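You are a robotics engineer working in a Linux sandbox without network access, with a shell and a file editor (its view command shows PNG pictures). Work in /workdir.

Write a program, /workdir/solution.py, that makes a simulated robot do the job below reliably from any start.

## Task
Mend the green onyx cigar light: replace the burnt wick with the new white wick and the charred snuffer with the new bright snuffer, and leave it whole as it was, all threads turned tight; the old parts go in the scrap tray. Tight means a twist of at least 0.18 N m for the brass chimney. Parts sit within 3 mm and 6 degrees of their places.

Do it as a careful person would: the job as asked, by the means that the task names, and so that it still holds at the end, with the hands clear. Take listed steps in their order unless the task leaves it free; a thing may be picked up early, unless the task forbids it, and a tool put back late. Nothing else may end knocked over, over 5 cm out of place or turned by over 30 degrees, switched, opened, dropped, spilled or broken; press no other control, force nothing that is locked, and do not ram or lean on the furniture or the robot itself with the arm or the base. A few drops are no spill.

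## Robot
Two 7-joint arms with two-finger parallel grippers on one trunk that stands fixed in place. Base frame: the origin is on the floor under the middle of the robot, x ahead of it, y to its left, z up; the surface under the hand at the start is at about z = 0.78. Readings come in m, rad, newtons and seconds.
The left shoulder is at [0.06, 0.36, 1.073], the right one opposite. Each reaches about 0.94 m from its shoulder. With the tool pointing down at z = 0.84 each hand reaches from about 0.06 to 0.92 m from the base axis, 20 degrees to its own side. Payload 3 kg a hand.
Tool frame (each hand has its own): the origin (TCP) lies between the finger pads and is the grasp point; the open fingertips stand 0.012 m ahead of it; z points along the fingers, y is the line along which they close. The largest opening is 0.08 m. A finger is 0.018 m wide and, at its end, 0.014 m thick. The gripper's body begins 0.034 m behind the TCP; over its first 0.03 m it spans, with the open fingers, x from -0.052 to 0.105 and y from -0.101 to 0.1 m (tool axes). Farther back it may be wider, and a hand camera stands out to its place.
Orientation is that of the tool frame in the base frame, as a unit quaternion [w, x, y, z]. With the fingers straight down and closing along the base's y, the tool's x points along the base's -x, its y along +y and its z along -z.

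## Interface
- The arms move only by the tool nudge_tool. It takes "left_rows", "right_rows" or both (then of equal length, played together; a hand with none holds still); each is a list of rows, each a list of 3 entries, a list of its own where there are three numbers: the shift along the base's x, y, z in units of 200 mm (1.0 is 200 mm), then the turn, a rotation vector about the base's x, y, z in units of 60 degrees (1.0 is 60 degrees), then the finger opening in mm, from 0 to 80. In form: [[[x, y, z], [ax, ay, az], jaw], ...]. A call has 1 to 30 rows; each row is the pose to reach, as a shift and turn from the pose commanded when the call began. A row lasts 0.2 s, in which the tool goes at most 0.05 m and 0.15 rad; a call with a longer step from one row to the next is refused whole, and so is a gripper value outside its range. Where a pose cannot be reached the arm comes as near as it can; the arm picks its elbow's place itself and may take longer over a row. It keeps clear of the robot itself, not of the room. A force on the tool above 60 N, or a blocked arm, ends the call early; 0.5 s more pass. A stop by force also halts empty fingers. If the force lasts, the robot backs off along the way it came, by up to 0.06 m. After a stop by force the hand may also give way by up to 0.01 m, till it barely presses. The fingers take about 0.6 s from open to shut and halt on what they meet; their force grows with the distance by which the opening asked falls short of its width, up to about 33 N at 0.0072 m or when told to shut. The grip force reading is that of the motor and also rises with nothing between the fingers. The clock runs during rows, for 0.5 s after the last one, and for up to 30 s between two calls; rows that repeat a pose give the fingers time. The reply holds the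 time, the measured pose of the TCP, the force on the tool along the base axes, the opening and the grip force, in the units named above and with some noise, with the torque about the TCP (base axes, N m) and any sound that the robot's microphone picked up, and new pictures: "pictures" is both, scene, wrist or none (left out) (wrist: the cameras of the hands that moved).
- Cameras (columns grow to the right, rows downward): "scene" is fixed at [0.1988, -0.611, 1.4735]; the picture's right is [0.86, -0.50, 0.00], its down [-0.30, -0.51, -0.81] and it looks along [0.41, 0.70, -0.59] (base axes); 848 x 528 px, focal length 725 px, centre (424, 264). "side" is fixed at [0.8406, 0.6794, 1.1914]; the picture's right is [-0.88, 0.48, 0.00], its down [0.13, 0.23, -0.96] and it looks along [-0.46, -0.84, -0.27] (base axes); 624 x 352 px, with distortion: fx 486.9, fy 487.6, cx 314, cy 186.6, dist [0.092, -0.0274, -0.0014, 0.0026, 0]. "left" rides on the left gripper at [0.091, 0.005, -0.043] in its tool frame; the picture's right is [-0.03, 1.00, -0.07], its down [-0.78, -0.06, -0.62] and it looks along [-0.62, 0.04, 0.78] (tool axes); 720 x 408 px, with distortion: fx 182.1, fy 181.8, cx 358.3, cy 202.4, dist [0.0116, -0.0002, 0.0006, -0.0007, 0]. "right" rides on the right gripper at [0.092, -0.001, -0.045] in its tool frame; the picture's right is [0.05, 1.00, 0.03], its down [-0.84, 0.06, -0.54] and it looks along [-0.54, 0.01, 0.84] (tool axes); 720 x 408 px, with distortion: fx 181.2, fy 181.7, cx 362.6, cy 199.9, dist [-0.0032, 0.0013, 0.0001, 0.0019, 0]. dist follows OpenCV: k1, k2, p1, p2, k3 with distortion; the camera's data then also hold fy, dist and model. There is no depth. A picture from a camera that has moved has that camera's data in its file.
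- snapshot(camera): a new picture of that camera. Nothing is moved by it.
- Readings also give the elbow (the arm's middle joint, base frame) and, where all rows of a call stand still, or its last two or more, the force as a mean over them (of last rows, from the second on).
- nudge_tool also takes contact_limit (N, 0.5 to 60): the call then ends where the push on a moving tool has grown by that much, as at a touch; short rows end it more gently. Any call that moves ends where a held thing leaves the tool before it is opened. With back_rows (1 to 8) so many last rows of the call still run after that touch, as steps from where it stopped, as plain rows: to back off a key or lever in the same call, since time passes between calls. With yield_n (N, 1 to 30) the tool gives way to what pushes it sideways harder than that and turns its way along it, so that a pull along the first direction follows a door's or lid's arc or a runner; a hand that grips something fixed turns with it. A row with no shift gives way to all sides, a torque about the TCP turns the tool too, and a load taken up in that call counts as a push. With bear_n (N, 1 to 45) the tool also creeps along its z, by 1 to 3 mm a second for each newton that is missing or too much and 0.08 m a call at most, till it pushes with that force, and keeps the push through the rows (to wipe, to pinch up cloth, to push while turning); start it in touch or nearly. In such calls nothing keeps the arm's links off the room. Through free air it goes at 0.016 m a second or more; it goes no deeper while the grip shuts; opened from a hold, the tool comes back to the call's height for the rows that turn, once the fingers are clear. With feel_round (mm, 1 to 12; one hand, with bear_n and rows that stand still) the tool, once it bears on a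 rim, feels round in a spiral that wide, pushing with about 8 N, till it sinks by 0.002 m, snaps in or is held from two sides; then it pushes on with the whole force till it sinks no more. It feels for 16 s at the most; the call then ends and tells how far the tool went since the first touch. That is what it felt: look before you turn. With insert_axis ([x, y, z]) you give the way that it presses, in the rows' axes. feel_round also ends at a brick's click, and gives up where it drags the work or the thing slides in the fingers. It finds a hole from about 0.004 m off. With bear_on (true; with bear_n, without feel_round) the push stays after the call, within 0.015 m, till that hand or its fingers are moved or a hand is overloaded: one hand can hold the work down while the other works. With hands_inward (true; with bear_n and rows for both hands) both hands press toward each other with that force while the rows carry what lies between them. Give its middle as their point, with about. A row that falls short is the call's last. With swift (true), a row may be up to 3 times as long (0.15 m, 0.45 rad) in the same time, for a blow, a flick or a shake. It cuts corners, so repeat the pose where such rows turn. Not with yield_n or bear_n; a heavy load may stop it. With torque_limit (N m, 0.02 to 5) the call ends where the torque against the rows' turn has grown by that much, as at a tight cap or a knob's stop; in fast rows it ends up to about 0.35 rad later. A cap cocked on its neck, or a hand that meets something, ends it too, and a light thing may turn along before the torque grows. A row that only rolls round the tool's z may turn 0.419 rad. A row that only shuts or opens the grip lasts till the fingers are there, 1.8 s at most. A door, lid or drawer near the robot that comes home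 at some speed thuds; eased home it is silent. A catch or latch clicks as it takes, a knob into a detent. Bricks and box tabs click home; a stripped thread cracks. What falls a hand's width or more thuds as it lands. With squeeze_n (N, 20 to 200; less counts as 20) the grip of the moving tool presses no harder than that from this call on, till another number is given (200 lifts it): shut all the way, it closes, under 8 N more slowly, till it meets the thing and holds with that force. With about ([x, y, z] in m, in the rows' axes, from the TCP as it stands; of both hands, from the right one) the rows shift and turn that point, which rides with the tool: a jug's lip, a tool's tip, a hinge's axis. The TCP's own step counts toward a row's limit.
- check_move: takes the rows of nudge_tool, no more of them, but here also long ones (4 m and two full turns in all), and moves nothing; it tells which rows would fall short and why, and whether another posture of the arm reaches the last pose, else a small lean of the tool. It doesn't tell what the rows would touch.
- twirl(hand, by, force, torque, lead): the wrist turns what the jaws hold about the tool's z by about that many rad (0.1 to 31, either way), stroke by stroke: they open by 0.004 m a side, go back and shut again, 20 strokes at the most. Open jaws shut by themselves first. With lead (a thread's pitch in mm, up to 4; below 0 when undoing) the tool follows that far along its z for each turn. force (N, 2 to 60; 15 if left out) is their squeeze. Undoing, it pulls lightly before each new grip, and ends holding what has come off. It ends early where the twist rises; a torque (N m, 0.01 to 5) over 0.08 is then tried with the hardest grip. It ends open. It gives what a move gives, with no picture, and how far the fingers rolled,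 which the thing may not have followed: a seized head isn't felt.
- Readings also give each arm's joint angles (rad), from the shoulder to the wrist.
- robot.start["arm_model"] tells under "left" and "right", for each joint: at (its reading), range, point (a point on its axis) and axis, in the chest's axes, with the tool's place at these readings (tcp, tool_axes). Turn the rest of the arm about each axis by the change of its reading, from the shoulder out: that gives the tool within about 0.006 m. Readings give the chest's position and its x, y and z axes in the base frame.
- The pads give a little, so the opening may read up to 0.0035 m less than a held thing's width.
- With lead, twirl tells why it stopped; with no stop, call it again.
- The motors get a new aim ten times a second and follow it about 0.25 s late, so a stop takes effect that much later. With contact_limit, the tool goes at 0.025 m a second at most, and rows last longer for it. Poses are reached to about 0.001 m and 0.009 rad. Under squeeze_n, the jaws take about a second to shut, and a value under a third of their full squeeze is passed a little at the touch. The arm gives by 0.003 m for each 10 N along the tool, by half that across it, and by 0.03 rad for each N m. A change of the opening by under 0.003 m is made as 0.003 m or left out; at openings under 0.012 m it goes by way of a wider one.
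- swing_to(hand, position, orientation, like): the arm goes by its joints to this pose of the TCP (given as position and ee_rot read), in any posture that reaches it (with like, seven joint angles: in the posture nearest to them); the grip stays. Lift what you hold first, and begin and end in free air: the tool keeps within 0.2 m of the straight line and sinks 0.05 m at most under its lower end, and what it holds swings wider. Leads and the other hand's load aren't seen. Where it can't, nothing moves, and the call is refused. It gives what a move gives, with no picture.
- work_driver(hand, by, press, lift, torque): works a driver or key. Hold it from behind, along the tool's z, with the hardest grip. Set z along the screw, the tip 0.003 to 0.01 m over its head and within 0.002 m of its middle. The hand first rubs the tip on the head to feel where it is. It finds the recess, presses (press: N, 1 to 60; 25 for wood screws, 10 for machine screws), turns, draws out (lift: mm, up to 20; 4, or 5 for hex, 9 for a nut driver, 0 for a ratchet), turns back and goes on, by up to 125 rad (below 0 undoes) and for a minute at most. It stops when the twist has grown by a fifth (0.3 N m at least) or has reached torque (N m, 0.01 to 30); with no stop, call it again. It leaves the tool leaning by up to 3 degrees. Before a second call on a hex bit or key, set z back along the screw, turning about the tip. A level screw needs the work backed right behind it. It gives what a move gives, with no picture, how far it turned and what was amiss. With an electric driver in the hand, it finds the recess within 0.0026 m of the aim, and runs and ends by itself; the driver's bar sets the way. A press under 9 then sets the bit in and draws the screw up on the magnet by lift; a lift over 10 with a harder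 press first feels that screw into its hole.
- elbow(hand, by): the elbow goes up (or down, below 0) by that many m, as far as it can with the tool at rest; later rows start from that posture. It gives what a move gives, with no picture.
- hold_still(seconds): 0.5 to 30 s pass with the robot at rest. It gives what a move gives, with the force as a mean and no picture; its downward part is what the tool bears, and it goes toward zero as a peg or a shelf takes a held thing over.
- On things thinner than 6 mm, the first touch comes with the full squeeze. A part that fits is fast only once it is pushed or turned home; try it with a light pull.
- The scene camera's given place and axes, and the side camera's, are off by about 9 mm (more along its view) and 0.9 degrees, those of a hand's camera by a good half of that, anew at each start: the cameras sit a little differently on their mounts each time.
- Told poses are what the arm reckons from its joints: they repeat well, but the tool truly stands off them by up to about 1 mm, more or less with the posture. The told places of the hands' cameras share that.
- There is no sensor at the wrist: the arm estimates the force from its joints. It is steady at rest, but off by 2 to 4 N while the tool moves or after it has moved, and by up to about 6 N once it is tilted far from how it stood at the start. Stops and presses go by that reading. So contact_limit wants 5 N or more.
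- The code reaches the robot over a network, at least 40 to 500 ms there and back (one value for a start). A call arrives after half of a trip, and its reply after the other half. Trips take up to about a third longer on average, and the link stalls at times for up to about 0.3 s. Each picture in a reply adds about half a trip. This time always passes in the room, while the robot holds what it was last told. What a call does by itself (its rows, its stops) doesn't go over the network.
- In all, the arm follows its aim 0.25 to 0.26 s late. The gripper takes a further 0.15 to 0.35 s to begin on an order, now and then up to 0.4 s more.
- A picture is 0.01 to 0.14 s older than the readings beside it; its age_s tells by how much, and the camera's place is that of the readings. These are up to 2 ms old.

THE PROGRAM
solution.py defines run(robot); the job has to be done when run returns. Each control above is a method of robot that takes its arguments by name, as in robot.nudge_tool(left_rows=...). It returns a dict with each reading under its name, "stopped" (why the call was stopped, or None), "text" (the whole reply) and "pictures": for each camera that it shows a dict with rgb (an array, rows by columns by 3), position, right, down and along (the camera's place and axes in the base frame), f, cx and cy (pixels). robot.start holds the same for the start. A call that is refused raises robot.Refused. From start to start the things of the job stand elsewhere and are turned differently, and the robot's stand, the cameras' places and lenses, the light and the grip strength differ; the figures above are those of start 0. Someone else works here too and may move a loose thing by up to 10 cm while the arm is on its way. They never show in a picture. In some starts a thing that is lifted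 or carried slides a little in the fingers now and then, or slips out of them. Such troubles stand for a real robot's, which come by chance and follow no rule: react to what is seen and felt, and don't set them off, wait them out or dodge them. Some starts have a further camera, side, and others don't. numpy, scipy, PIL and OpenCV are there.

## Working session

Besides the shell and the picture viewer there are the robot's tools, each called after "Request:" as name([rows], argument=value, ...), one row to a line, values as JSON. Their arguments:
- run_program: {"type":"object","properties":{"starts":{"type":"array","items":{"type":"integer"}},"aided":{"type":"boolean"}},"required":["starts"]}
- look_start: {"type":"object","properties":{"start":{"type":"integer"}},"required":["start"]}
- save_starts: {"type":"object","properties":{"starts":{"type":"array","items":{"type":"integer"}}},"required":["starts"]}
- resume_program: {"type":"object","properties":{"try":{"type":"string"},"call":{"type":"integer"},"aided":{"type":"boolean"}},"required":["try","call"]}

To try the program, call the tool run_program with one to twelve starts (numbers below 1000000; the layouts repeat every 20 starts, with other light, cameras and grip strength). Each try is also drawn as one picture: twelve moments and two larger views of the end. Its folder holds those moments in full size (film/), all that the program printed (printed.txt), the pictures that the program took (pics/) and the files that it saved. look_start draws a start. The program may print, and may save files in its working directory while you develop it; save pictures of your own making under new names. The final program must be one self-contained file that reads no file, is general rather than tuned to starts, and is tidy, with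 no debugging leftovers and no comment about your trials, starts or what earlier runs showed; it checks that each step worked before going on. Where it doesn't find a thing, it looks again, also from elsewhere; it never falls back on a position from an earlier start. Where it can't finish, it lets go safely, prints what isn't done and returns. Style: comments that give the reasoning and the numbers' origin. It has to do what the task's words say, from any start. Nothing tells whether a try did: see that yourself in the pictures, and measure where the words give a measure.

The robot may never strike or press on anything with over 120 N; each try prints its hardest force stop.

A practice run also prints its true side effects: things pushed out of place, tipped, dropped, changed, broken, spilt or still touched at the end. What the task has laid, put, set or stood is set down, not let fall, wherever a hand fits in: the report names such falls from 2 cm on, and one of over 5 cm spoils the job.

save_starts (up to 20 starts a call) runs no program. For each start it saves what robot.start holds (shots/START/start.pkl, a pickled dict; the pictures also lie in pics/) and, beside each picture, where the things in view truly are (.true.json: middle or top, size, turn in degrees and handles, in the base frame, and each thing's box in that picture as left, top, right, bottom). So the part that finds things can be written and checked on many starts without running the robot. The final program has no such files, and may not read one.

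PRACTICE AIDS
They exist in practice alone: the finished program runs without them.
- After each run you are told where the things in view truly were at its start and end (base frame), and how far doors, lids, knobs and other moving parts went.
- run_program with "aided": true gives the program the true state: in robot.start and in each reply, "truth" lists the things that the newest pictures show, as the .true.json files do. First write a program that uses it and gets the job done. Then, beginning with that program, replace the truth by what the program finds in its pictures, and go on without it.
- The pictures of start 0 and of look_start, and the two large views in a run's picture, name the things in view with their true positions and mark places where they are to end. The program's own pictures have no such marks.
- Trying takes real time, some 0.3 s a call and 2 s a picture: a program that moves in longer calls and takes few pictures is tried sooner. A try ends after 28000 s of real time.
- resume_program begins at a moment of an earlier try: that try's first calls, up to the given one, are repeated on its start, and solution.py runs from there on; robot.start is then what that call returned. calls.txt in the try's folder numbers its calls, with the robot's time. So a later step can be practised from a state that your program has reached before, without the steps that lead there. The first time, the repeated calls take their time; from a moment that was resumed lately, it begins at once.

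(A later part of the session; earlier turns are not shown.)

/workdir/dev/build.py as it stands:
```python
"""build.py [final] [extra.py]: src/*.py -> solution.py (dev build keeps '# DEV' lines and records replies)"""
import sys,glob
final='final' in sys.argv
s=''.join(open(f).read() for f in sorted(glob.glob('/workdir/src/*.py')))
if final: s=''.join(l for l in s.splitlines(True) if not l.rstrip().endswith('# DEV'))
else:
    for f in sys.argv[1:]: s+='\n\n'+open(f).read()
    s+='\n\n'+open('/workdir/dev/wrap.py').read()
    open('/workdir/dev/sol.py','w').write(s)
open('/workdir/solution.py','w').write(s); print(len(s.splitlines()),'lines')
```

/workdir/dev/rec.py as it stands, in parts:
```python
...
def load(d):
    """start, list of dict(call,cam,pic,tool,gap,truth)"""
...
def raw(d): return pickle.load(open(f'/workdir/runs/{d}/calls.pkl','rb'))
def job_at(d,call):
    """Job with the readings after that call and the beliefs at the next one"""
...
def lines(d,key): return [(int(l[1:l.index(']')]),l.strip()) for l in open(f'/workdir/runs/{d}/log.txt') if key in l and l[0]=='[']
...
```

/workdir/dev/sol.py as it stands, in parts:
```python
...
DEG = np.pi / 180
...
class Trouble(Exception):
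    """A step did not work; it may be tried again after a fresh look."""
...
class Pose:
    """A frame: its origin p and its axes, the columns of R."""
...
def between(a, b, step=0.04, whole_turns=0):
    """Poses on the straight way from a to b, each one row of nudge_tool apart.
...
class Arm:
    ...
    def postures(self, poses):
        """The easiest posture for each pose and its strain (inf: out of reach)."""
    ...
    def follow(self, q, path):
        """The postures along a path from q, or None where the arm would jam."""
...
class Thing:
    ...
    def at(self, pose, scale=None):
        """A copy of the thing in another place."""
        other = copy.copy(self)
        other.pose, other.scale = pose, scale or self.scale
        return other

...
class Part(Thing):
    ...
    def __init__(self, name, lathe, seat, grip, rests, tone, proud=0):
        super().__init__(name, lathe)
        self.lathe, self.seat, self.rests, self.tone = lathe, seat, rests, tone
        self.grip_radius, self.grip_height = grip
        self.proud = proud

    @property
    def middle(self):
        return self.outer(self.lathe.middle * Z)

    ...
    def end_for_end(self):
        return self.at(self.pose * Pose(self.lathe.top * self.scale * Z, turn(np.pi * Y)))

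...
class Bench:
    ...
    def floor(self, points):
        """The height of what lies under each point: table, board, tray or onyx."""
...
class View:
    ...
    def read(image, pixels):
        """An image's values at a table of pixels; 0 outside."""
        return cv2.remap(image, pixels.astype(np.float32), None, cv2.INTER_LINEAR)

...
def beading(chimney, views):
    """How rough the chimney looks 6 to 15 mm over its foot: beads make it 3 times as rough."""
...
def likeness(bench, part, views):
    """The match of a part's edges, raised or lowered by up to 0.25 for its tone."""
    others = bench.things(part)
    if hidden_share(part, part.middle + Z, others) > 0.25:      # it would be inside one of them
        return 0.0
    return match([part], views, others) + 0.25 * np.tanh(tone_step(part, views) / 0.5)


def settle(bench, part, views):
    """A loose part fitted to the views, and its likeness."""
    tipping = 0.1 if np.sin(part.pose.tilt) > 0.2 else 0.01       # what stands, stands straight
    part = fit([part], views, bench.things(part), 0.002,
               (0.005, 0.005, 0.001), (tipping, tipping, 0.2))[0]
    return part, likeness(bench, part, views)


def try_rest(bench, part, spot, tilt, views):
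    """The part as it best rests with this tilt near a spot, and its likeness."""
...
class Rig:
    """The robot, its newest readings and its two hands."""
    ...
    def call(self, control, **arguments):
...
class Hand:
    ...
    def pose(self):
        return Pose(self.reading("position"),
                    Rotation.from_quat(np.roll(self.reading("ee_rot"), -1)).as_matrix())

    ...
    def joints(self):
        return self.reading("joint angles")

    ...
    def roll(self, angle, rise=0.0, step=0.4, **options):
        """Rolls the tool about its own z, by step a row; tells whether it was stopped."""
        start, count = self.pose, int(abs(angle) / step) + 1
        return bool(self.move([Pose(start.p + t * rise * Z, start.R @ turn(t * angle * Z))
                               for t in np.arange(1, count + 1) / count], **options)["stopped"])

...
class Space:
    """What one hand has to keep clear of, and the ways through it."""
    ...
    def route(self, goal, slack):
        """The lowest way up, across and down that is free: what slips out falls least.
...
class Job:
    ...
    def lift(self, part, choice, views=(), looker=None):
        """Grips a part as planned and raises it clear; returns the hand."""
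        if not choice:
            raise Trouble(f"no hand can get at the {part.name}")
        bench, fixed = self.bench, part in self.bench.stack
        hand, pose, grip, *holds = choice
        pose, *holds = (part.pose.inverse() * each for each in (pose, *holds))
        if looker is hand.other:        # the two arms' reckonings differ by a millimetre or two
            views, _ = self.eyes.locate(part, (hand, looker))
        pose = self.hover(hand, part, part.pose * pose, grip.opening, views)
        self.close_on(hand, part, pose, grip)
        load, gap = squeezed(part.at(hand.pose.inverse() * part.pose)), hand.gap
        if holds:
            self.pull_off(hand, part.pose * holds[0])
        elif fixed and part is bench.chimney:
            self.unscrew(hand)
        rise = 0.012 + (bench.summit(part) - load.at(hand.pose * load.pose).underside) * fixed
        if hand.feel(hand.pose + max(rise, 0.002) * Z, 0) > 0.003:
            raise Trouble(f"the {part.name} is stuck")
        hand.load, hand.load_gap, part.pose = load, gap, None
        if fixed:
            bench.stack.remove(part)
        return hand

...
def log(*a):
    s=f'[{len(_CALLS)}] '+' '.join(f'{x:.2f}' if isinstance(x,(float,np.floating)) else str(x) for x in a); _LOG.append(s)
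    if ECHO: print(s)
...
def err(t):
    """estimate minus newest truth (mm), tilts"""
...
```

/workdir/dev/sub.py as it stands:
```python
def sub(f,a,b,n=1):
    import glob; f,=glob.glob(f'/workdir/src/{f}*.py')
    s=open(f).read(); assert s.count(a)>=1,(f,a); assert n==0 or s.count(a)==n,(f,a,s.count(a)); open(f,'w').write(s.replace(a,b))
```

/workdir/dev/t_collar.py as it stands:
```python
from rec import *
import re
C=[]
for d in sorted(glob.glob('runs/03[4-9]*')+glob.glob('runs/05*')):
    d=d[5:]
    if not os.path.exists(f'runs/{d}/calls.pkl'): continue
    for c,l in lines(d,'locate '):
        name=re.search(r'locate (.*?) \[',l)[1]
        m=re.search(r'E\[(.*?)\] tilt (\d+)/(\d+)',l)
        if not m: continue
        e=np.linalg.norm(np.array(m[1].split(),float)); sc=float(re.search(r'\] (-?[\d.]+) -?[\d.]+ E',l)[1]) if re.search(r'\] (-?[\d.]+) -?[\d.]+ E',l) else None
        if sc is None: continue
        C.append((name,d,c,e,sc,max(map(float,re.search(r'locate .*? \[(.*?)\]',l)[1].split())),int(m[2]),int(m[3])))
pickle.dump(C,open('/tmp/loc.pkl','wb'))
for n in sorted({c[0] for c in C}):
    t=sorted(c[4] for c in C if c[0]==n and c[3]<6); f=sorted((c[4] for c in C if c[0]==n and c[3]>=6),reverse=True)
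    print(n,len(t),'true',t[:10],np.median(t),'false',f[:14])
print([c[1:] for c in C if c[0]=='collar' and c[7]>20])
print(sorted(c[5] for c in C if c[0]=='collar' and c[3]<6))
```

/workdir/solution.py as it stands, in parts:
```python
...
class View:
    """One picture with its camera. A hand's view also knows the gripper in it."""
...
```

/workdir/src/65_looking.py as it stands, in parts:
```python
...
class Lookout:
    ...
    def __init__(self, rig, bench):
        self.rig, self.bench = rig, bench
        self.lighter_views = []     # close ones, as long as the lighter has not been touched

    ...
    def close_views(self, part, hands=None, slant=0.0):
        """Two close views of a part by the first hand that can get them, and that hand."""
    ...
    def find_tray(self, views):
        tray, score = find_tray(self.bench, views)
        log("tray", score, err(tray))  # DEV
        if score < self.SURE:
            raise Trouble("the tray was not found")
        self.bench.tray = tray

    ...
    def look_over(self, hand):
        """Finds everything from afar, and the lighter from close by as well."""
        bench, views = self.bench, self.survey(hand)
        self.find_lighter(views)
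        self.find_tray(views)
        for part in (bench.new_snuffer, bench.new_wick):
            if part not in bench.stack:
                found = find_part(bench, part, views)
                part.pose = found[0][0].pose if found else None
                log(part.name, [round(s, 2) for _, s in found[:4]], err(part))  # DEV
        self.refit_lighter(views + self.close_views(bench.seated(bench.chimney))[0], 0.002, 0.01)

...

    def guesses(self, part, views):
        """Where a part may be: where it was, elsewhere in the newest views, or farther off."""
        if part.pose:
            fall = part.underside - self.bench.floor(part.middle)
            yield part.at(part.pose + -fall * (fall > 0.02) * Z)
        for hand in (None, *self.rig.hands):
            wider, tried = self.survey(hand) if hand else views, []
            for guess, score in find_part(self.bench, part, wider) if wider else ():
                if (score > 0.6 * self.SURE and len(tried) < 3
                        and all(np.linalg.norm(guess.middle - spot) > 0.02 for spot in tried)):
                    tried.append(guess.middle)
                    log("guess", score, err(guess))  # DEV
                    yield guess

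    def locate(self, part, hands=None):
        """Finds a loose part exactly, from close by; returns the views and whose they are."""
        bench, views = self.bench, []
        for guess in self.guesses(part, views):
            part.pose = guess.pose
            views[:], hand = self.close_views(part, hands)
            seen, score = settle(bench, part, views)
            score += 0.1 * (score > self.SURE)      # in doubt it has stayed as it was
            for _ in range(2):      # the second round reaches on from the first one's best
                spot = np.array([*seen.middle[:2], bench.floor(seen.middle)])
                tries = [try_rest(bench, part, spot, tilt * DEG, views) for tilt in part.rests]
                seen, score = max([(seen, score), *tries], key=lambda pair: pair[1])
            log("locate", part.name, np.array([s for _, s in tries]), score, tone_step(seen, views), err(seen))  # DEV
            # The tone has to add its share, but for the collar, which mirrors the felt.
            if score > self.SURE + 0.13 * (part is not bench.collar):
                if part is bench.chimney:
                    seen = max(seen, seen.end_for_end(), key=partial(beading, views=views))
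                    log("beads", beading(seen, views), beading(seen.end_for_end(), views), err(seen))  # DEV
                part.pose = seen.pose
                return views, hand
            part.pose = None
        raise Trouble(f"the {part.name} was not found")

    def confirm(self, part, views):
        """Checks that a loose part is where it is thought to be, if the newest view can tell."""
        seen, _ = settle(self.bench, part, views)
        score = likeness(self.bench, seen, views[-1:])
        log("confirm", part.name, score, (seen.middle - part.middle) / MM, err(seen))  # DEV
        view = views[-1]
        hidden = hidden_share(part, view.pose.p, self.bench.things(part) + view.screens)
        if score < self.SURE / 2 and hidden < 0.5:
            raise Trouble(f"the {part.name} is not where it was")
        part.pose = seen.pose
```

```bash
cd /workdir && cat > /tmp/e.py <<'E'
from sub import sub
s=open('src/65_looking.py').read()
a=s.index('    def locate(self'); b=s.index('    def confirm(self')
s=s[:a]+'''    def locate(self, part, hands=None):
        """Finds a loose part exactly, from close by; returns the views and whose they are.

        If no find is sure, a fair one has to do: brass on the yellow cloth, say,
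        does not stand out. The width in the grip will tell.
        """
        bench, views, best = self.bench, [], (0.8 * self.SURE, None, [], None)
        for guess in self.guesses(part, views):
            part.pose = guess.pose
            views[:], hand = self.close_views(part, hands)
            seen, score = settle(bench, part, views)
            score += 0.1 * (score > self.SURE)      # in doubt it has stayed as it was
            for _ in range(2):      # the second round reaches on from the first one's best
                spot = np.array([*seen.middle[:2], bench.floor(seen.middle)])
                tries = [try_rest(bench, part, spot, tilt * DEG, views) for tilt in part.rests]
                seen, score = max([(seen, score), *tries], key=lambda pair: pair[1])
            part.pose, score = None, likeness(bench, seen, views) - self.doubt(seen)
            log("locate", part.name, np.array([s for _, s in tries]), score, self.doubt(seen), err(seen))  # DEV
            if score > best[0]:
                best = score, seen, list(views), hand
            if score > self.SURE + 0.13:    # the tone has to add half of what it can
                break
        _, seen, views, hand = best
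        if not seen:
            raise Trouble(f"the {part.name} was not found")
        if part is bench.chimney:
            seen = max(seen, seen.end_for_end(), key=partial(beading, views=views))
            log("beads", beading(seen, views), beading(seen.end_for_end(), views), err(seen))  # DEV
        part.pose = seen.pose
        return views, hand

'''+s[b:]
open('src/65_looking.py','w').write(s)
sub('65','''    def guesses(self, part, views):''','''    def doubt(self, seen):
        """How much a find resembles what lay in that place while the part was still elsewhere."""
        if not seen.origin or np.linalg.norm(seen.middle - seen.at(seen.origin).middle) < 0.03:
            return 0.0
        return max(0.0, likeness(self.bench, seen, self.first_views) - self.SURE / 2)

    def guesses(self, part, views):''')
sub('65','if (score > 0.6 * self.SURE and len(tried) < 3\n','if (score - self.doubt(guess) > 0.6 * self.SURE and len(tried) < 3\n')
sub('65','''        self.lighter_views = []     # close''','''        self.first_views = []       # of the whole work place, before anything was taken
        self.lighter_views = []     # close''')
sub('65','''        self.find_tray(views)
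        for part in (bench.new''','''        self.find_tray(views)
        self.first_views = self.first_views or views
        for part in (bench.new''')
sub('35','''        self.proud = proud
''','''        self.proud = proud
        self.origin = None      # the pose from which it was first taken
''')
sub('70','''        hand, pose, grip, *holds = choice
''','''        hand, pose, grip, *holds = choice
        part.origin = part.origin or part.pose
''')
E
dev/py /tmp/e.py; python3 dev/build.py
for r in 553:snuffer 541:snuffer; do grep -B7 -A1 "TROUBLE" runs/050_start${r%:*}/log.txt | sed -e 's/  */ /g; s/\[ /[/g; s/ age0//' | cut -c1-130; echo; done;  grep -B5 -A2 "TROUBLE" runs/050_start527/log.txt | sed -e 's/  */ /g; s/\[ /[/g; s/ age0//' | cut -c1-130;  grep "bright snuffer" runs/050_start504/log.txt | sed -e 's/  */ /g; s/\[ /[/g; s/ age0//' | cut -c1-130 | head -7
cat > /tmp/e2.py <<'E'
from rec import *
for d in '050_start537 037_start13 037_start16 038_start6 039_start44 039_start49 050_start528'.split():
    for c,l in lines(d,'] swing')[:2]:
        j=job_at(d,c); n=[x for x in raw(d)[1][c:c+3] if x[0]=='swing_to']; h=getattr(j.rig,n[0][1]['hand']) if n else j.rig.right
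        p=Space(j.bench,h).route(h.rest,np.inf); print(d,c,h.name,h.joints,p and h.arm.follow(h.joints,p)[-1])
E
dev/py /tmp/e2.py
```

```text
2228 lines
[234] grip bright snuffer right pitch 0.00 off [0.15 -0.72 0.32] gap -1.18 [-0.1 -1.6 1.6] G 38.7
[237] held bright snuffer E[-0.85 0.6 1.57] tilt 0/0
[239] -> nudge_tool stopped in row 7 (right hand): the force on the tool changed by as much as was asked; the commanded pose now l
[240] -> nudge_tool stopped in row 3 (right hand): the force on the tool changed by as much as was asked; the commanded pose now l
[240] insert bright snuffer [0.21 -0.19 3.73] [1.8 -0.5 -0.5]
[241] -> nudge_tool stopped in row 1 (right hand): it sank and bears again, or is held from two sides; the commanded pose is now t
[241] felt [-0.89 -3.09 5.63]
[242] TROUBLE the bright snuffer did not go in
[244] held bright snuffer E[0.11 0.56 1.17] tilt 0/0

[247] grip bright snuffer right pitch 0.00 off [-0.31 0.48 0.63] gap -1.33 [0.1 -1.5 1.1] G 56.1
[250] held bright snuffer E[0.33 -0.23 2.46] tilt 0/0
[252] -> nudge_tool stopped in row 6 (right hand): the force on the tool changed by as much as was asked; the commanded pose now l
[253] -> nudge_tool stopped in row 4 (right hand): the force on the tool changed by as much as was asked; the commanded pose now l
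[253] insert bright snuffer [0.1 -0.08 4.1 ] [0.3 -1.5 2.3]
[254] -> nudge_tool stopped in row 1 (right hand): it sank and bears again, or is held from two sides; the commanded pose is now t
[254] felt [-0.9 -2.58 4.7 ]
[255] TROUBLE the bright snuffer did not go in
[257] held bright snuffer E[0.43 0.3 4.96] tilt 0/0

[101] set down -0.63 [0.5 -0.2 1.9]
[104] confirm collar 0.49 [-1.04 -0.51 -0.22] E[-0.96 -0.3 1.95] tilt 0/0
[104] plan burnt wick right 5.81
[106] lighter 1 0.74 [-0.22 0.14 0. ] E[-0.94 0.89 1.44]
[108] grip burnt wick right pitch 55.00 off [-0.42 -0.61 -0.53] gap -8.81 [-3.5 2.5 2.7] G 31.8
[108] TROUBLE the fingers did not close on the burnt wick
[115] lighter 2 0.65 [0.44 -0.26 0. ] E[-0.5 1.63 1.44]
[115] seat burnt wick [0.55 0.54 0.18 -0.01 0.29] [0.18 -0.31 -1.35] 0.63 E[-0.29 1.37 -0.71] tilt 1/0
--
[189] -> nudge_tool stopped in row 11 (right hand): the force on the tool changed by as much as was asked; the commanded pose now 
[190] -> nudge_tool stopped in row 3 (right hand): the force on the tool changed by as much as was asked; the commanded pose now l
[190] insert chimney [0.06 0.05 10.39] [0.2 -2. 1.7]
[191] felt [-2.34 -4.45 12.49]
[192] -> nudge_tool stopped in row 3 (right hand): the force on the tool changed by as much as was asked; the commanded pose now l
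[193] TROUBLE the chimney did not go in
[195] held chimney E[-1.97 -1.62 7.32] tilt 0/9
[196] -> nudge_tool stopped in row 10 (right hand): the force on the tool changed by as much as was asked; the commanded pose now 
[17] bright snuffer [np.float64(0.44), np.float64(0.39), np.float64(0.24), np.float64(0.23)] E[-7.92 -1.09 -2.76] tilt 88/12
[218] absent bright snuffer [0.04, 0.05, 0.12]
[222] locate bright snuffer [0.55 0.55 0.51 0.57] 0.62 0.63 E[4.65 -3.94 0.28] tilt 58/12
[226] locate bright snuffer [0.67 0.55 0.44 0.51] 0.67 0.52 E[-0.92 -0.6 0.78] tilt 0/12
[226] plan bright snuffer right inf
[226] plan bright snuffer left 7.08
[226] plan bright snuffer right inf
050_start537 129 right [-0.28  0.51  0.32  2.64 -1.32 -0.19 -0.08] [-2.57  1.07  2.62  2.67 -0.46  1.49  0.34]
050_start537 131 right [-2.36  0.6   2.71  2.79  0.07  0.72 -1.05] None
037_start13 131 right [-0.02  0.38  0.24  2.56 -0.41  0.24 -0.96] [-0.45 -0.93  0.24  2.69  0.2   1.38 -0.35]
037_start16 227 right [ 0.26  0.22 -0.15  2.44  0.07  0.48  1.62] [ 0.27 -0.96 -0.32  2.69 -0.26  1.39  0.13]
038_start6 231 right [ 0.95  0.43 -0.52  2.48  0.21  0.36  1.84] [ 0.81 -1.21 -0.65  2.65 -0.6   1.61  0.52]
038_start6 236 right [ 2.38  0.25 -2.01  2.48  0.11  0.84  1.85] None
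039_start44 57 right [0.68 1.15 0.01 0.46 0.34 1.7  1.17] None
039_start49 343 right [ 0.32  0.51  0.12  2.21 -0.14  0.43 -3.63] None
050_start528 175 right [ 0.16  0.84  0.26  1.44 -0.25  0.9  -0.03] [-0.21 -0.91  0.05  2.7   0.04  1.35 -0.19]
```

```bash
cd /workdir && cat > /tmp/e.py <<'E'
from sub import sub
sub('65','''            part.pose = guess.pose
            views[:], hand = self.close_views(part, hands)
            seen, score = settle(bench, part, views)
            score += 0.1 * (score > self.SURE)      # in doubt it has stayed as it was
''','''            expected, part.pose = bool(part.pose), guess.pose
            views[:], hand = self.close_views(part, hands)
            seen, score = settle(bench, part, views)
            score += 0.1 * (expected and score > self.SURE)     # in doubt it has stayed as it was
''')
sub('65','None, likeness(bench, seen, views) - self.doubt(seen)','None, score - self.doubt(seen)')
E
dev/py /tmp/e.py; python3 dev/build.py
cat > /tmp/e2.py <<'E'
from rec import *
for d in '050_start537 037_start13 037_start16 038_start6 039_start44 039_start49 050_start528'.split():
    for c,l in lines(d,'] swing')[:1]:
        j=job_at(d,c); h=j.rig.right; level=j.bench.board.pose.p[2]+.29; a=h.pose+max(0,level-.1-h.pose.p[2])*Z; o=[]
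        for b in (h.pose+max(0,level-h.pose.p[2])*Z, Pose((0.62,a.p[1],level),a.R)):
            p=h.arm.follow(h.joints,between(h.pose,a)+between(a,b)); o.append(p and p[-1][:4])
        print(d,c,h.pose.p,*o, job_at(d,c+1).rig.right.joints[:4])
print(h.arm.low,h.arm.high,h.rest.p)
E
dev/py /tmp/e2.py
```

```text
2228 lines
050_start537 129 [ 0.4  -0.19  0.77] None None [-1.79  0.96  2.11  2.75]
037_start13 131 [ 0.48 -0.23  0.77] [-0.18 -0.28  0.48  2.52] [-0.23  0.17  0.47  2.05] [-0.14 -0.27  0.44  2.52]
037_start16 227 [ 0.55 -0.31  0.85] [ 0.27 -0.15 -0.17  2.31] [ 0.26  0.07 -0.18  2.05] [ 0.26 -0.15 -0.15  2.31]
038_start6 231 [ 0.49 -0.21  0.78] None None [ 2.29  0.31 -1.92  2.47]
039_start44 57 [0.6  0.18 0.99] None None [0.68 1.15 0.01 0.46]
039_start49 343 [ 0.55 -0.12  0.79] None None [-0.45  0.12  0.93  2.16]
050_start528 175 [ 0.73 -0.1   0.84] [0.14 0.64 0.3  1.36] [0.1  0.3  0.36 1.89] [0.15 0.63 0.3  1.36]
[-2.86 -1.73 -2.86  0.1  -2.86 -0.58 -3.65] [2.86 1.73 2.86 3.04 2.86 3.12 2.08] [ 0.34 -0.4   1.12]
```

```bash
cd /workdir && sed -n 129,132p runs/050_start537/calls.txt; cat > dev/x_swing.py <<'E'
def _jobrun(self):
    h=self.rig.right; print(h.joints)
    for x in (0.62,0.5):
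        P=Pose((x,-.3,h.pose.p[2]+.03),h.rest.R)
        try:
            self.rig.call("swing_to",hand="right",position=P.p.tolist(),orientation=np.roll(Rotation.from_matrix(P.R).as_quat(),1).tolist(),like=h.arm.postures([P])[0][0].tolist()); print(x,h.joints); break
        except Refusal as e: print(x,e)
Job.run=_jobrun
_rig=Rig.__init__
def _rig2(self,robot):
    import pickle,base64
    robot.start={**pickle.loads(base64.b64decode(FIRST)),**{k:v for k,v in robot.start.items() if k!='pictures'}}; _rig(self,robot)
Rig.__init__=_rig2
E
cat > /tmp/e2.py <<'E'
from rec import *
import base64
f=raw('050_start537')[0]; f={k:v for k,v in f.items() if k!='truth'}; f['pictures']={k:{**p,'rgb':np.zeros((4,4,3),'u1')} for k,p in f['pictures'].items()}
open('/tmp/first.py','w').write(f'FIRST={base64.b64encode(pickle.dumps(f))!r}\n')
E
dev/py /tmp/e2.py; python3 dev/build.py /tmp/first.py dev/x_swing.py
```

```text
129 304.9 s elbow
130 312.8 s nudge_tool
131 315.7 s elbow
132 321.2 s nudge_tool
2246 lines
```

Request:
resume_program(try="050_start537", call=130)

```text
start 537: the program ran to its end; ended at 318 s after 1 calls; force stops 0; side effects: dl wick is still touched; picture: runs/052_start537/film.png
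truly, at the start (base frame, m): white wick middle [0.405, -0.17, 0.745], turned -10.0 degrees; brass chimney middle [0.528, -0.102, 0.813], turned -95.0 degrees; bright snuffer middle [0.615, -0.049, 0.743], turned 70.0 degrees; charred snuffer middle [0.528, -0.102, 0.841], turned -95.0 degrees; scrap top [0.523, 0.025, 0.742], turned -7.0 degrees; cotton swab middle [0.592, -0.43, 0.807], turned 119.0 degrees; cotton swab middle [0.612, -0.4, 0.807], turned 119.0 degrees; cotton swab middle [0.647, -0.399, 0.807], turned 119.0 degrees; small screwdriver middle [0.671, -0.376, 0.793], turned -41.0 degrees; scrap tray middle [0.523, 0.025, 0.746], turned -7.0 degrees; wooden tool block middle [0.63, -0.4, 0.747], turned -61.0 degrees; yellow polishing cloth middle [0.719, 0.008, 0.728], its own corners [[0.626, 0.101, 0.729], [0.625, -0.08, 0.728], [0.806, -0.082, 0.729], [0.808, 0.099, 0.728]], 100% lying open; onyx cigar light body middle [0.528, -0.102, 0.777], turned -95.0 degrees; toothbrush middle [0.713, -0.297, 0.736], turned 10.0 degrees; green job board middle [0.483, -0.098, 0.749], turned -95.0 degrees; swab tin lid middle [0.897, 0.009, 0.748], turned to -0.0 degrees (shut 0.0, open 102.0)
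truly, at the end (base frame, m): white wick middle [0.635, -0.3, 1.044], turned -94.0 degrees; steel wick collar middle [0.52, -0.213, 0.744], turned -152.0 degrees; brass chimney middle [0.44, -0.056, 0.756], turned 65.0 degrees; bright snuffer middle [0.615, -0.049, 0.743], turned 70.0 degrees; burnt wick middle [0.524, -0.001, 0.748], turned 43.0 degrees; charred snuffer middle [0.526, 0.044, 0.757], turned -98.0 degrees; scrap top [0.523, 0.025, 0.742], turned -7.0 degrees; cotton swab middle [0.612, -0.4, 0.807], turned 119.0 degrees; cotton swab middle [0.647, -0.399, 0.807], turned 119.0 degrees; small screwdriver middle [0.671, -0.376, 0.793], turned -41.0 degrees; cotton swab middle [0.592, -0.43, 0.807], turned 119.0 degrees; wooden tool block middle [0.63, -0.4, 0.747], turned -61.0 degrees; toothbrush middle [0.713, -0.297, 0.736], turned 10.0 degrees; onyx cigar light body middle [0.527, -0.102, 0.777], turned -95.0 degrees; filling cradle middle [0.841, -0.224, 0.741], turned -48.0 degrees; green job board middle [0.483, -0.098, 0.749], turned -95.0 degrees
truly, parts that move: swab tin lid turns from 0 (shut) to 102 (open) degrees: -0 at the start, -0 to -0 on the way, -0 at the end
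[-1.79  0.96  2.11  2.75 -0.68  0.89 -0.49]
0.62 [-0.02  0.06  0.13  2.03 -0.01  1.06  0.11]
```

```bash
cd /workdir && cat > /tmp/e.py <<'E'
from sub import sub
sub('50','''        hand.rig.call("swing_to", hand=hand.name, position=hand.rest.p.tolist(),
                      orientation=np.roll(Rotation.from_matrix(hand.rest.R).as_quat(), 1).tolist(),
                      like=hand.arm.postures([hand.rest])[0][0].tolist())
''','''        # 0.6 m ahead the upper arm stands upright, so a twisted shoulder turns back on the spot.
        for pose in (hand.rest, Pose((0.6, 0.3 * hand.side, level + 0.03), hand.rest.R)):
            quaternion = np.roll(Rotation.from_matrix(pose.R).as_quat(), 1).tolist()
            with contextlib.suppress(Refusal):
                hand.rig.call("swing_to", hand=hand.name, position=pose.p.tolist(),
                              orientation=quaternion, like=hand.arm.postures([pose])[0][0].tolist())
                return
''')
E
dev/py /tmp/e.py; python3 dev/build.py final; python3 dev/lint.py; cp solution.py dev/final_v3.py; python3 dev/build.py
```

```text
2157 lines
unused []
undefined ['new_trouble', 'refusal']
edges {'eye'}
blank runs [] False []
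2232 lines
```

Request:
run_program(starts=[528,506,511,524,526,545,548,552], aided=true)

```text
start 528: the program ran to its end; ended at 701 s after 287 calls; force stops 0; side effects: none; picture: runs/053_start528/film.png
truly, at the start (base frame, m): white wick middle [0.501, -0.083, 0.716], turned -11.0 degrees; brass chimney middle [0.634, 0.039, 0.785], turned -89.0 degrees; bright snuffer middle [0.707, 0.059, 0.714], turned -169.0 degrees; charred snuffer middle [0.634, 0.039, 0.814], turned -89.0 degrees; scrap top [0.626, 0.159, 0.713], turned 10.0 degrees; cotton swab middle [0.724, -0.244, 0.774], turned 83.0 degrees; cotton swab middle [0.756, -0.233, 0.774], turned 83.0 degrees; cotton swab middle [0.784, -0.252, 0.774], turned 83.0 degrees; onyx cigar light body middle [0.634, 0.039, 0.749], turned -89.0 degrees; green job board middle [0.589, 0.038, 0.72], turned -89.0 degrees; small screwdriver middle [0.815, -0.249, 0.76], turned -77.0 degrees; wooden tool block middle [0.77, -0.243, 0.717], turned -97.0 degrees; scrap tray middle [0.626, 0.159, 0.717], turned 10.0 degrees; toothbrush middle [0.832, -0.139, 0.706], turned -42.0 degrees
truly, at the end (base frame, m): white wick middle [0.634, 0.039, 0.769], turned 33.0 degrees; brass chimney middle [0.634, 0.039, 0.785], turned 21.0 degrees; bright snuffer middle [0.634, 0.039, 0.814], turned 119.0 degrees; burnt wick middle [0.631, 0.137, 0.719], turned 107.0 degrees; charred snuffer middle [0.622, 0.181, 0.729], turned -95.0 degrees; scrap top [0.626, 0.16, 0.713], turned 10.0 degrees
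truly, parts that move: swab tin lid turns from 0 (shut) to 102 (open) degrees: -0 at the start, -0 to -0 on the way, -0 at the end

start 506: the program ran to its end; ended at 569 s after 281 calls; force stops 0; side effects: none; picture: runs/053_start506/film.png
truly, at the start (base frame, m): white wick middle [0.425, -0.199, 0.761], turned 78.0 degrees; brass chimney middle [0.524, -0.072, 0.834], turned -97.0 degrees; bright snuffer middle [0.535, -0.207, 0.77], turned -39.0 degrees; charred snuffer middle [0.524, -0.072, 0.865], turned -97.0 degrees; scrap top [0.507, 0.055, 0.757], turned 66.0 degrees; cotton swab middle [0.577, -0.421, 0.826], turned 112.0 degrees; cotton swab middle [0.54, -0.418, 0.826], turned 112.0 degrees; small screwdriver middle [0.605, -0.401, 0.81], turned -48.0 degrees; cotton swab middle [0.515, -0.446, 0.826], turned 112.0 degrees; scrap tray middle [0.507, 0.055, 0.762], turned 66.0 degrees; wooden tool block middle [0.559, -0.42, 0.763], turned -68.0 degrees; toothbrush middle [0.655, -0.333, 0.75], turned -5.0 degrees; onyx cigar light body middle [0.524, -0.072, 0.795], turned -97.0 degrees; green job board middle [0.476, -0.066, 0.765], turned -97.0 degrees; yellow polishing cloth middle [0.699, 0.004, 0.742], its own corners [[0.615, 0.107, 0.743], [0.595, -0.074, 0.742], [0.777, -0.096, 0.743], [0.797, 0.086, 0.742]], 100% lying open; glass spirit pot middle [0.801, -0.424, 0.755], turned -126.0 degrees
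truly, at the end (base frame, m): white wick middle [0.524, -0.072, 0.817], turned 163.0 degrees; brass chimney middle [0.523, -0.072, 0.834], turned 172.0 degrees; bright snuffer middle [0.523, -0.072, 0.864], turned -32.0 degrees; burnt wick middle [0.488, 0.066, 0.764], turned 151.0 degrees; charred snuffer middle [0.529, 0.045, 0.774], turned -84.0 degrees; scrap top [0.507, 0.054, 0.757], turned 66.0 degrees; cotton swab middle [0.515, -0.446, 0.826], turned 112.0 degrees; cotton swab middle [0.54, -0.418, 0.826], turned 112.0 degrees; cotton swab middle [0.577, -0.421, 0.826], turned 112.0 degrees; small screwdriver middle [0.605, -0.401, 0.81], turned -48.0 degrees; wooden tool block middle [0.559, -0.42, 0.763], turned -68.0 degrees
truly, parts that move: swab tin lid turns from 0 (shut) to 102 (open) degrees: -0 at the start, -0 to -0 on the way, -0 at the end

start 511: the program ran to its end; ended at 584 s after 283 calls; force stops 0; side effects: none; picture: runs/053_start511/film.png
truly, at the start (base frame, m): white wick middle [0.624, -0.22, 0.831], turned 123.0 degrees; brass chimney middle [0.531, -0.028, 0.899], turned -86.0 degrees; bright snuffer middle [0.586, -0.168, 0.83], turned -20.0 degrees; charred snuffer middle [0.531, -0.028, 0.932], turned -86.0 degrees; scrap top [0.482, 0.095, 0.816], turned 105.0 degrees; cotton swab middle [0.639, -0.378, 0.88], turned 102.0 degrees; cotton swab middle [0.611, -0.401, 0.88], turned 102.0 degrees; cotton swab middle [0.674, -0.388, 0.88], turned 102.0 degrees; small screwdriver middle [0.703, -0.373, 0.865], turned -58.0 degrees; toothbrush middle [0.725, -0.257, 0.809], turned 10.0 degrees; wooden tool block middle [0.656, -0.383, 0.82], turned -78.0 degrees; onyx cigar light body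 middle [0.531, -0.028, 0.857], turned -86.0 degrees; green job board middle [0.479, -0.032, 0.825], turned -86.0 degrees; scrap tray middle [0.482, 0.095, 0.822], turned 105.0 degrees; felt polishing block middle [0.824, -0.102, 0.813], turned -101.0 degrees; yellow polishing cloth middle [0.718, 0.088, 0.801], its own corners [[0.609, 0.182, 0.801], [0.622, -0.015, 0.801], [0.82, -0.004, 0.801], [0.807, 0.193, 0.801]], 100% lying open
truly, at the end (base frame, m): white wick middle [0.53, -0.027, 0.881], turned -99.0 degrees; brass chimney middle [0.53, -0.027, 0.899], turned 167.0 degrees; bright snuffer middle [0.53, -0.027, 0.931], turned -1.0 degrees; burnt wick middle [0.509, 0.099, 0.824], turned -167.0 degrees; charred snuffer middle [0.455, 0.089, 0.834], turned -106.0 degrees; scrap top [0.482, 0.095, 0.816], turned 105.0 degrees; cotton swab middle [0.611, -0.401, 0.88], turned 102.0 degrees; cotton swab middle [0.639, -0.378, 0.88], turned 102.0 degrees; cotton swab middle [0.674, -0.388, 0.88], turned 102.0 degrees; small screwdriver middle [0.703, -0.373, 0.865], turned -58.0 degrees; wooden tool block middle [0.656, -0.383, 0.82], turned -78.0 degrees
truly, parts that move: swab tin lid turns from 0 (shut) to 102 (open) degrees: -0 at the start, -0 to -0 on the way, -0 at the end

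start 524: the program ran to its end; ended at 713 s after 301 calls; force stops 0; side effects: none; picture: runs/053_start524/film.png
truly, at the start (base frame, m): white wick middle [0.571, -0.129, 0.805], turned 105.0 degrees; brass chimney middle [0.666, 0.049, 0.882], turned -80.0 degrees; bright snuffer middle [0.742, 0.077, 0.803], turned -172.0 degrees; charred snuffer middle [0.666, 0.049, 0.914], turned -80.0 degrees; scrap top [0.628, 0.184, 0.801], turned 93.0 degrees; scrap tray middle [0.628, 0.184, 0.806], turned 93.0 degrees; green job board middle [0.615, 0.04, 0.809], turned -80.0 degrees; onyx cigar light body middle [0.666, 0.049, 0.841], turned -80.0 degrees; cotton swab middle [0.831, -0.31, 0.863], turned 147.0 degrees; cotton swab middle [0.828, -0.345, 0.863], turned 147.0 degrees; cotton swab middle [0.861, -0.293, 0.863], turned 147.0 degrees; yellow polishing cloth middle [0.828, 0.196, 0.786], its own corners [[0.717, 0.282, 0.786], [0.74, 0.09, 0.786], [0.933, 0.112, 0.786], [0.91, 0.304, 0.786]], 100% lying open; small screwdriver middle [0.871, -0.262, 0.848], turned -12.0 degrees
truly, at the end (base frame, m): white wick middle [0.665, 0.049, 0.864], turned 179.0 degrees; steel wick collar middle [0.665, 0.049, 0.878], turned -104.0 degrees; brass chimney middle [0.666, 0.049, 0.882], turned 169.0 degrees; bright snuffer middle [0.666, 0.049, 0.914], turned 91.0 degrees; burnt wick middle [0.65, 0.188, 0.808], turned -89.0 degrees; charred snuffer middle [0.603, 0.181, 0.819], turned -72.0 degrees; scrap top [0.628, 0.184, 0.801], turned 93.0 degrees
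truly, parts that move: swab tin lid turns from 0 (shut) to 102 (open) degrees: -0 at the start, -0 to -0 on the way, -0 at the end

start 526: the program ran to its end; ended at 661 s after 312 calls; force stops 0; side effects: none; picture: runs/053_start526/film.png
truly, at the start (base frame, m): white wick middle [0.425, -0.199, 0.761], turned 78.0 degrees; brass chimney middle [0.524, -0.072, 0.834], turned -97.0 degrees; bright snuffer middle [0.535, -0.207, 0.77], turned -39.0 degrees; charred snuffer middle [0.524, -0.072, 0.865], turned -97.0 degrees; scrap top [0.507, 0.055, 0.757], turned 66.0 degrees; cotton swab middle [0.54, -0.418, 0.826], turned 112.0 degrees; cotton swab middle [0.577, -0.421, 0.826], turned 112.0 degrees; cotton swab middle [0.515, -0.446, 0.826], turned 112.0 degrees; small screwdriver middle [0.605, -0.401, 0.81], turned -48.0 degrees; wooden tool block middle [0.559, -0.42, 0.763], turned -68.0 degrees; yellow polishing cloth middle [0.699, 0.004, 0.742], its own corners [[0.615, 0.107, 0.743], [0.595, -0.074, 0.742], [0.777, -0.096, 0.743], [0.797, 0.086, 0.742]], 100% lying open; scrap tray middle [0.507, 0.055, 0.762], turned 66.0 degrees; toothbrush middle [0.655, -0.333, 0.75], turned -5.0 degrees; onyx cigar light body middle [0.524, -0.072, 0.795], turned -97.0 degrees; swab tin lid middle [0.867, 0.001, 0.764], turned to -0.0 degrees (shut 0.0, open 102.0); swab tin middle [0.867, 0.001, 0.75], turned -97.0 degrees
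truly, at the end (base frame, m): white wick middle [0.524, -0.072, 0.817], turned 161.0 degrees; brass chimney middle [0.524, -0.072, 0.834], turned 160.0 degrees; bright snuffer middle [0.524, -0.072, 0.864], turned -79.0 degrees; burnt wick middle [0.488, 0.067, 0.764], turned 152.0 degrees; charred snuffer middle [0.529, 0.045, 0.774], turned -83.0 degrees; scrap top [0.507, 0.055, 0.757], turned 66.0 degrees; cotton swab middle [0.515, -0.446, 0.826], turned 112.0 degrees; cotton swab middle [0.54, -0.418, 0.826], turned 112.0 degrees; cotton swab middle [0.577, -0.421, 0.826], turned 112.0 degrees; small screwdriver middle [0.605, -0.401, 0.81], turned -48.0 degrees; wooden tool block middle [0.559, -0.42, 0.763], turned -68.0 degrees
truly, parts that move: swab tin lid turns from 0 (shut) to 102 (open) degrees: -0 at the start, -0 to -0 on the way, -0 at the end
Trouble with the bright snuffer: the bright snuffer did not go in.

start 545: the program ran to its end; ended at 677 s after 289 calls; force stops 0; side effects: none; picture: runs/053_start545/film.png
truly, at the start (base frame, m): white wick middle [0.6, -0.07, 0.739], turned 17.0 degrees; brass chimney middle [0.665, -0.041, 0.809], turned -85.0 degrees; bright snuffer middle [0.651, -0.21, 0.748], turned 111.0 degrees; charred snuffer middle [0.665, -0.041, 0.838], turned -85.0 degrees; scrap top [0.614, 0.08, 0.736], turned 60.0 degrees; scrap tray middle [0.614, 0.08, 0.74], turned 60.0 degrees; cotton swab middle [0.722, -0.35, 0.791], turned 141.0 degrees; green job board middle [0.619, -0.045, 0.743], turned -85.0 degrees; onyx cigar light body middle [0.665, -0.041, 0.772], turned -85.0 degrees; cotton swab middle [0.715, -0.38, 0.791], turned 141.0 degrees; cotton swab middle [0.75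, -0.337, 0.791], turned 141.0 degrees; small screwdriver middle [0.762, -0.311, 0.778], turned -19.0 degrees; wooden tool block middle [0.736, -0.343, 0.738], turned -39.0 degrees
truly, at the end (base frame, m): white wick middle [0.665, -0.041, 0.793], turned 46.0 degrees; brass chimney middle [0.665, -0.041, 0.809], turned -129.0 degrees; bright snuffer middle [0.665, -0.041, 0.838], turned 131.0 degrees; burnt wick middle [0.636, 0.07, 0.742], turned 164.0 degrees; charred snuffer middle [0.594, 0.092, 0.752], turned 0.0 degrees; scrap top [0.614, 0.08, 0.736], turned 59.0 degrees
truly, parts that move: swab tin lid turns from 0 (shut) to 102 (open) degrees: -0 at the start, -0 to -0 on the way, -0 at the end

start 548: the program ran to its end; ended at 638 s after 278 calls; force stops 0; side effects: none; picture: runs/053_start548/film.png
truly, at the start (base frame, m): white wick middle [0.501, -0.083, 0.716], turned -11.0 degrees; brass chimney middle [0.634, 0.039, 0.785], turned -89.0 degrees; bright snuffer middle [0.707, 0.059, 0.714], turned -169.0 degrees; charred snuffer middle [0.634, 0.039, 0.814], turned -89.0 degrees; scrap top [0.626, 0.159, 0.713], turned 10.0 degrees; cotton swab middle [0.724, -0.244, 0.774], turned 83.0 degrees; cotton swab middle [0.756, -0.233, 0.774], turned 83.0 degrees; cotton swab middle [0.784, -0.252, 0.774], turned 83.0 degrees; scrap tray middle [0.626, 0.159, 0.717], turned 10.0 degrees; small screwdriver middle [0.815, -0.248, 0.76], turned -77.0 degrees; wooden tool block middle [0.77, -0.243, 0.717], turned -97.0 degrees; onyx cigar light body middle [0.634, 0.039, 0.749], turned -89.0 degrees; green job board middle [0.589, 0.038, 0.72], turned -89.0 degrees; toothbrush middle [0.832, -0.139, 0.706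], turned -42.0 degrees; yellow polishing cloth middle [0.803, 0.152, 0.699], its own corners [[0.707, 0.236, 0.699], [0.717, 0.061, 0.699], [0.893, 0.07, 0.699], [0.883, 0.245, 0.699]], 100% lying open; filling cradle middle [0.921, -0.085, 0.711], turned -46.0 degrees
truly, at the end (base frame, m): white wick middle [0.635, 0.039, 0.769], turned 36.0 degrees; steel wick collar middle [0.635, 0.039, 0.782], turned -76.0 degrees; brass chimney middle [0.635, 0.039, 0.785], turned 9.0 degrees; bright snuffer middle [0.635, 0.039, 0.814], turned 42.0 degrees; burnt wick middle [0.632, 0.14, 0.719], turned 134.0 degrees; charred snuffer middle [0.622, 0.181, 0.729], turned -94.0 degrees; scrap top [0.626, 0.159, 0.713], turned 10.0 degrees
truly, parts that move: swab tin lid turns from 0 (shut) to 102 (open) degrees: -0 at the start, -0 to -0 on the way, -0 at the end

start 552: the program ran to its end; ended at 578 s after 283 calls; force stops 0; side effects: none; picture: runs/053_start552/film.png
truly, at the start (base frame, m): white wick middle [0.517, -0.222, 0.81], turned -162.0 degrees; brass chimney middle [0.664, -0.053, 0.886], turned -97.0 degrees; bright snuffer middle [0.559, -0.297, 0.802], turned 111.0 degrees; charred snuffer middle [0.664, -0.053, 0.917], turned -97.0 degrees; scrap top [0.657, 0.066, 0.806], turned 104.0 degrees; scrap tray middle [0.657, 0.066, 0.811], turned 104.0 degrees; onyx cigar light body middle [0.664, -0.053, 0.845], turned -97.0 degrees; green job board middle [0.614, -0.047, 0.814], turned -97.0 degrees; cotton swab middle [0.69, -0.44, 0.869], turned 88.0 degrees; cotton swab middle [0.722, -0.426, 0.869], turned 88.0 degrees; yellow polishing cloth middle [0.854, 0.042, 0.791], its own corners [[0.762, 0.15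, 0.791], [0.746, -0.044, 0.791], [0.941, -0.062, 0.792], [0.957, 0.132, 0.791]], 100% lying open; cotton swab middle [0.753, -0.443, 0.869], turned 88.0 degrees
truly, at the end (base frame, m): white wick middle [0.663, -0.053, 0.868], turned 52.0 degrees; brass chimney middle [0.663, -0.053, 0.886], turned 33.0 degrees; bright snuffer middle [0.663, -0.053, 0.917], turned 95.0 degrees; burnt wick middle [0.682, 0.068, 0.813], turned -127.0 degrees; charred snuffer middle [0.633, 0.06, 0.824], turned -91.0 degrees; scrap top [0.657, 0.066, 0.806], turned 104.0 degrees; cotton swab middle [0.69, -0.44, 0.869], turned 88.0 degrees
truly, parts that move: swab tin lid turns from 0 (shut) to 102 (open) degrees: -0 at the start, -0 to -0 on the way, -0 at the end
```

```bash
cd /workdir && dev/py dev/t_collar.py >/dev/null; python3 - <<'E'
import pickle
C=[c for c in pickle.load(open('/tmp/loc.pkl','rb')) if c[1][:3]=='053']
print('true low',sorted((c[4],c[0],c[1][-3:]) for c in C if c[3]<6)[:5]); print('false high',sorted((c[4],c[0],c[1][-3:]) for c in C if c[3]>=6)[-3:])
E
grep -h "\] tray [0-9]" runs/05[03]*/log.txt | awk '{print $3}' | sort -n | head -3 | tr '\n' ' '; grep -h -B4 TROUBLE runs/053_start526/log.txt | grep -v -- "->" | cut -c1-100; python3 dev/build.py final; cmp solution.py dev/final_v3.py && echo same
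```

```text
true low [(0.67, 'bright snuffer', '528'), (0.78, 'bright snuffer', '524'), (0.79, 'white wick', '528'), (0.8, 'burnt wick', '548'), (0.8, 'white wick', '511')]
false high [(0.25, 'bright snuffer', '528'), (0.37, 'bright snuffer', '528'), (0.38, 'bright snuffer', '528')]
0.74 0.75 0.78 [249] insert bright snuffer [0.21 0.1  4.71] [ 0.4 -0.8  0.7]
[250] felt [-0.69 -3.8   6.11]
[251] TROUBLE the bright snuffer did not go in
2157 lines
same
```

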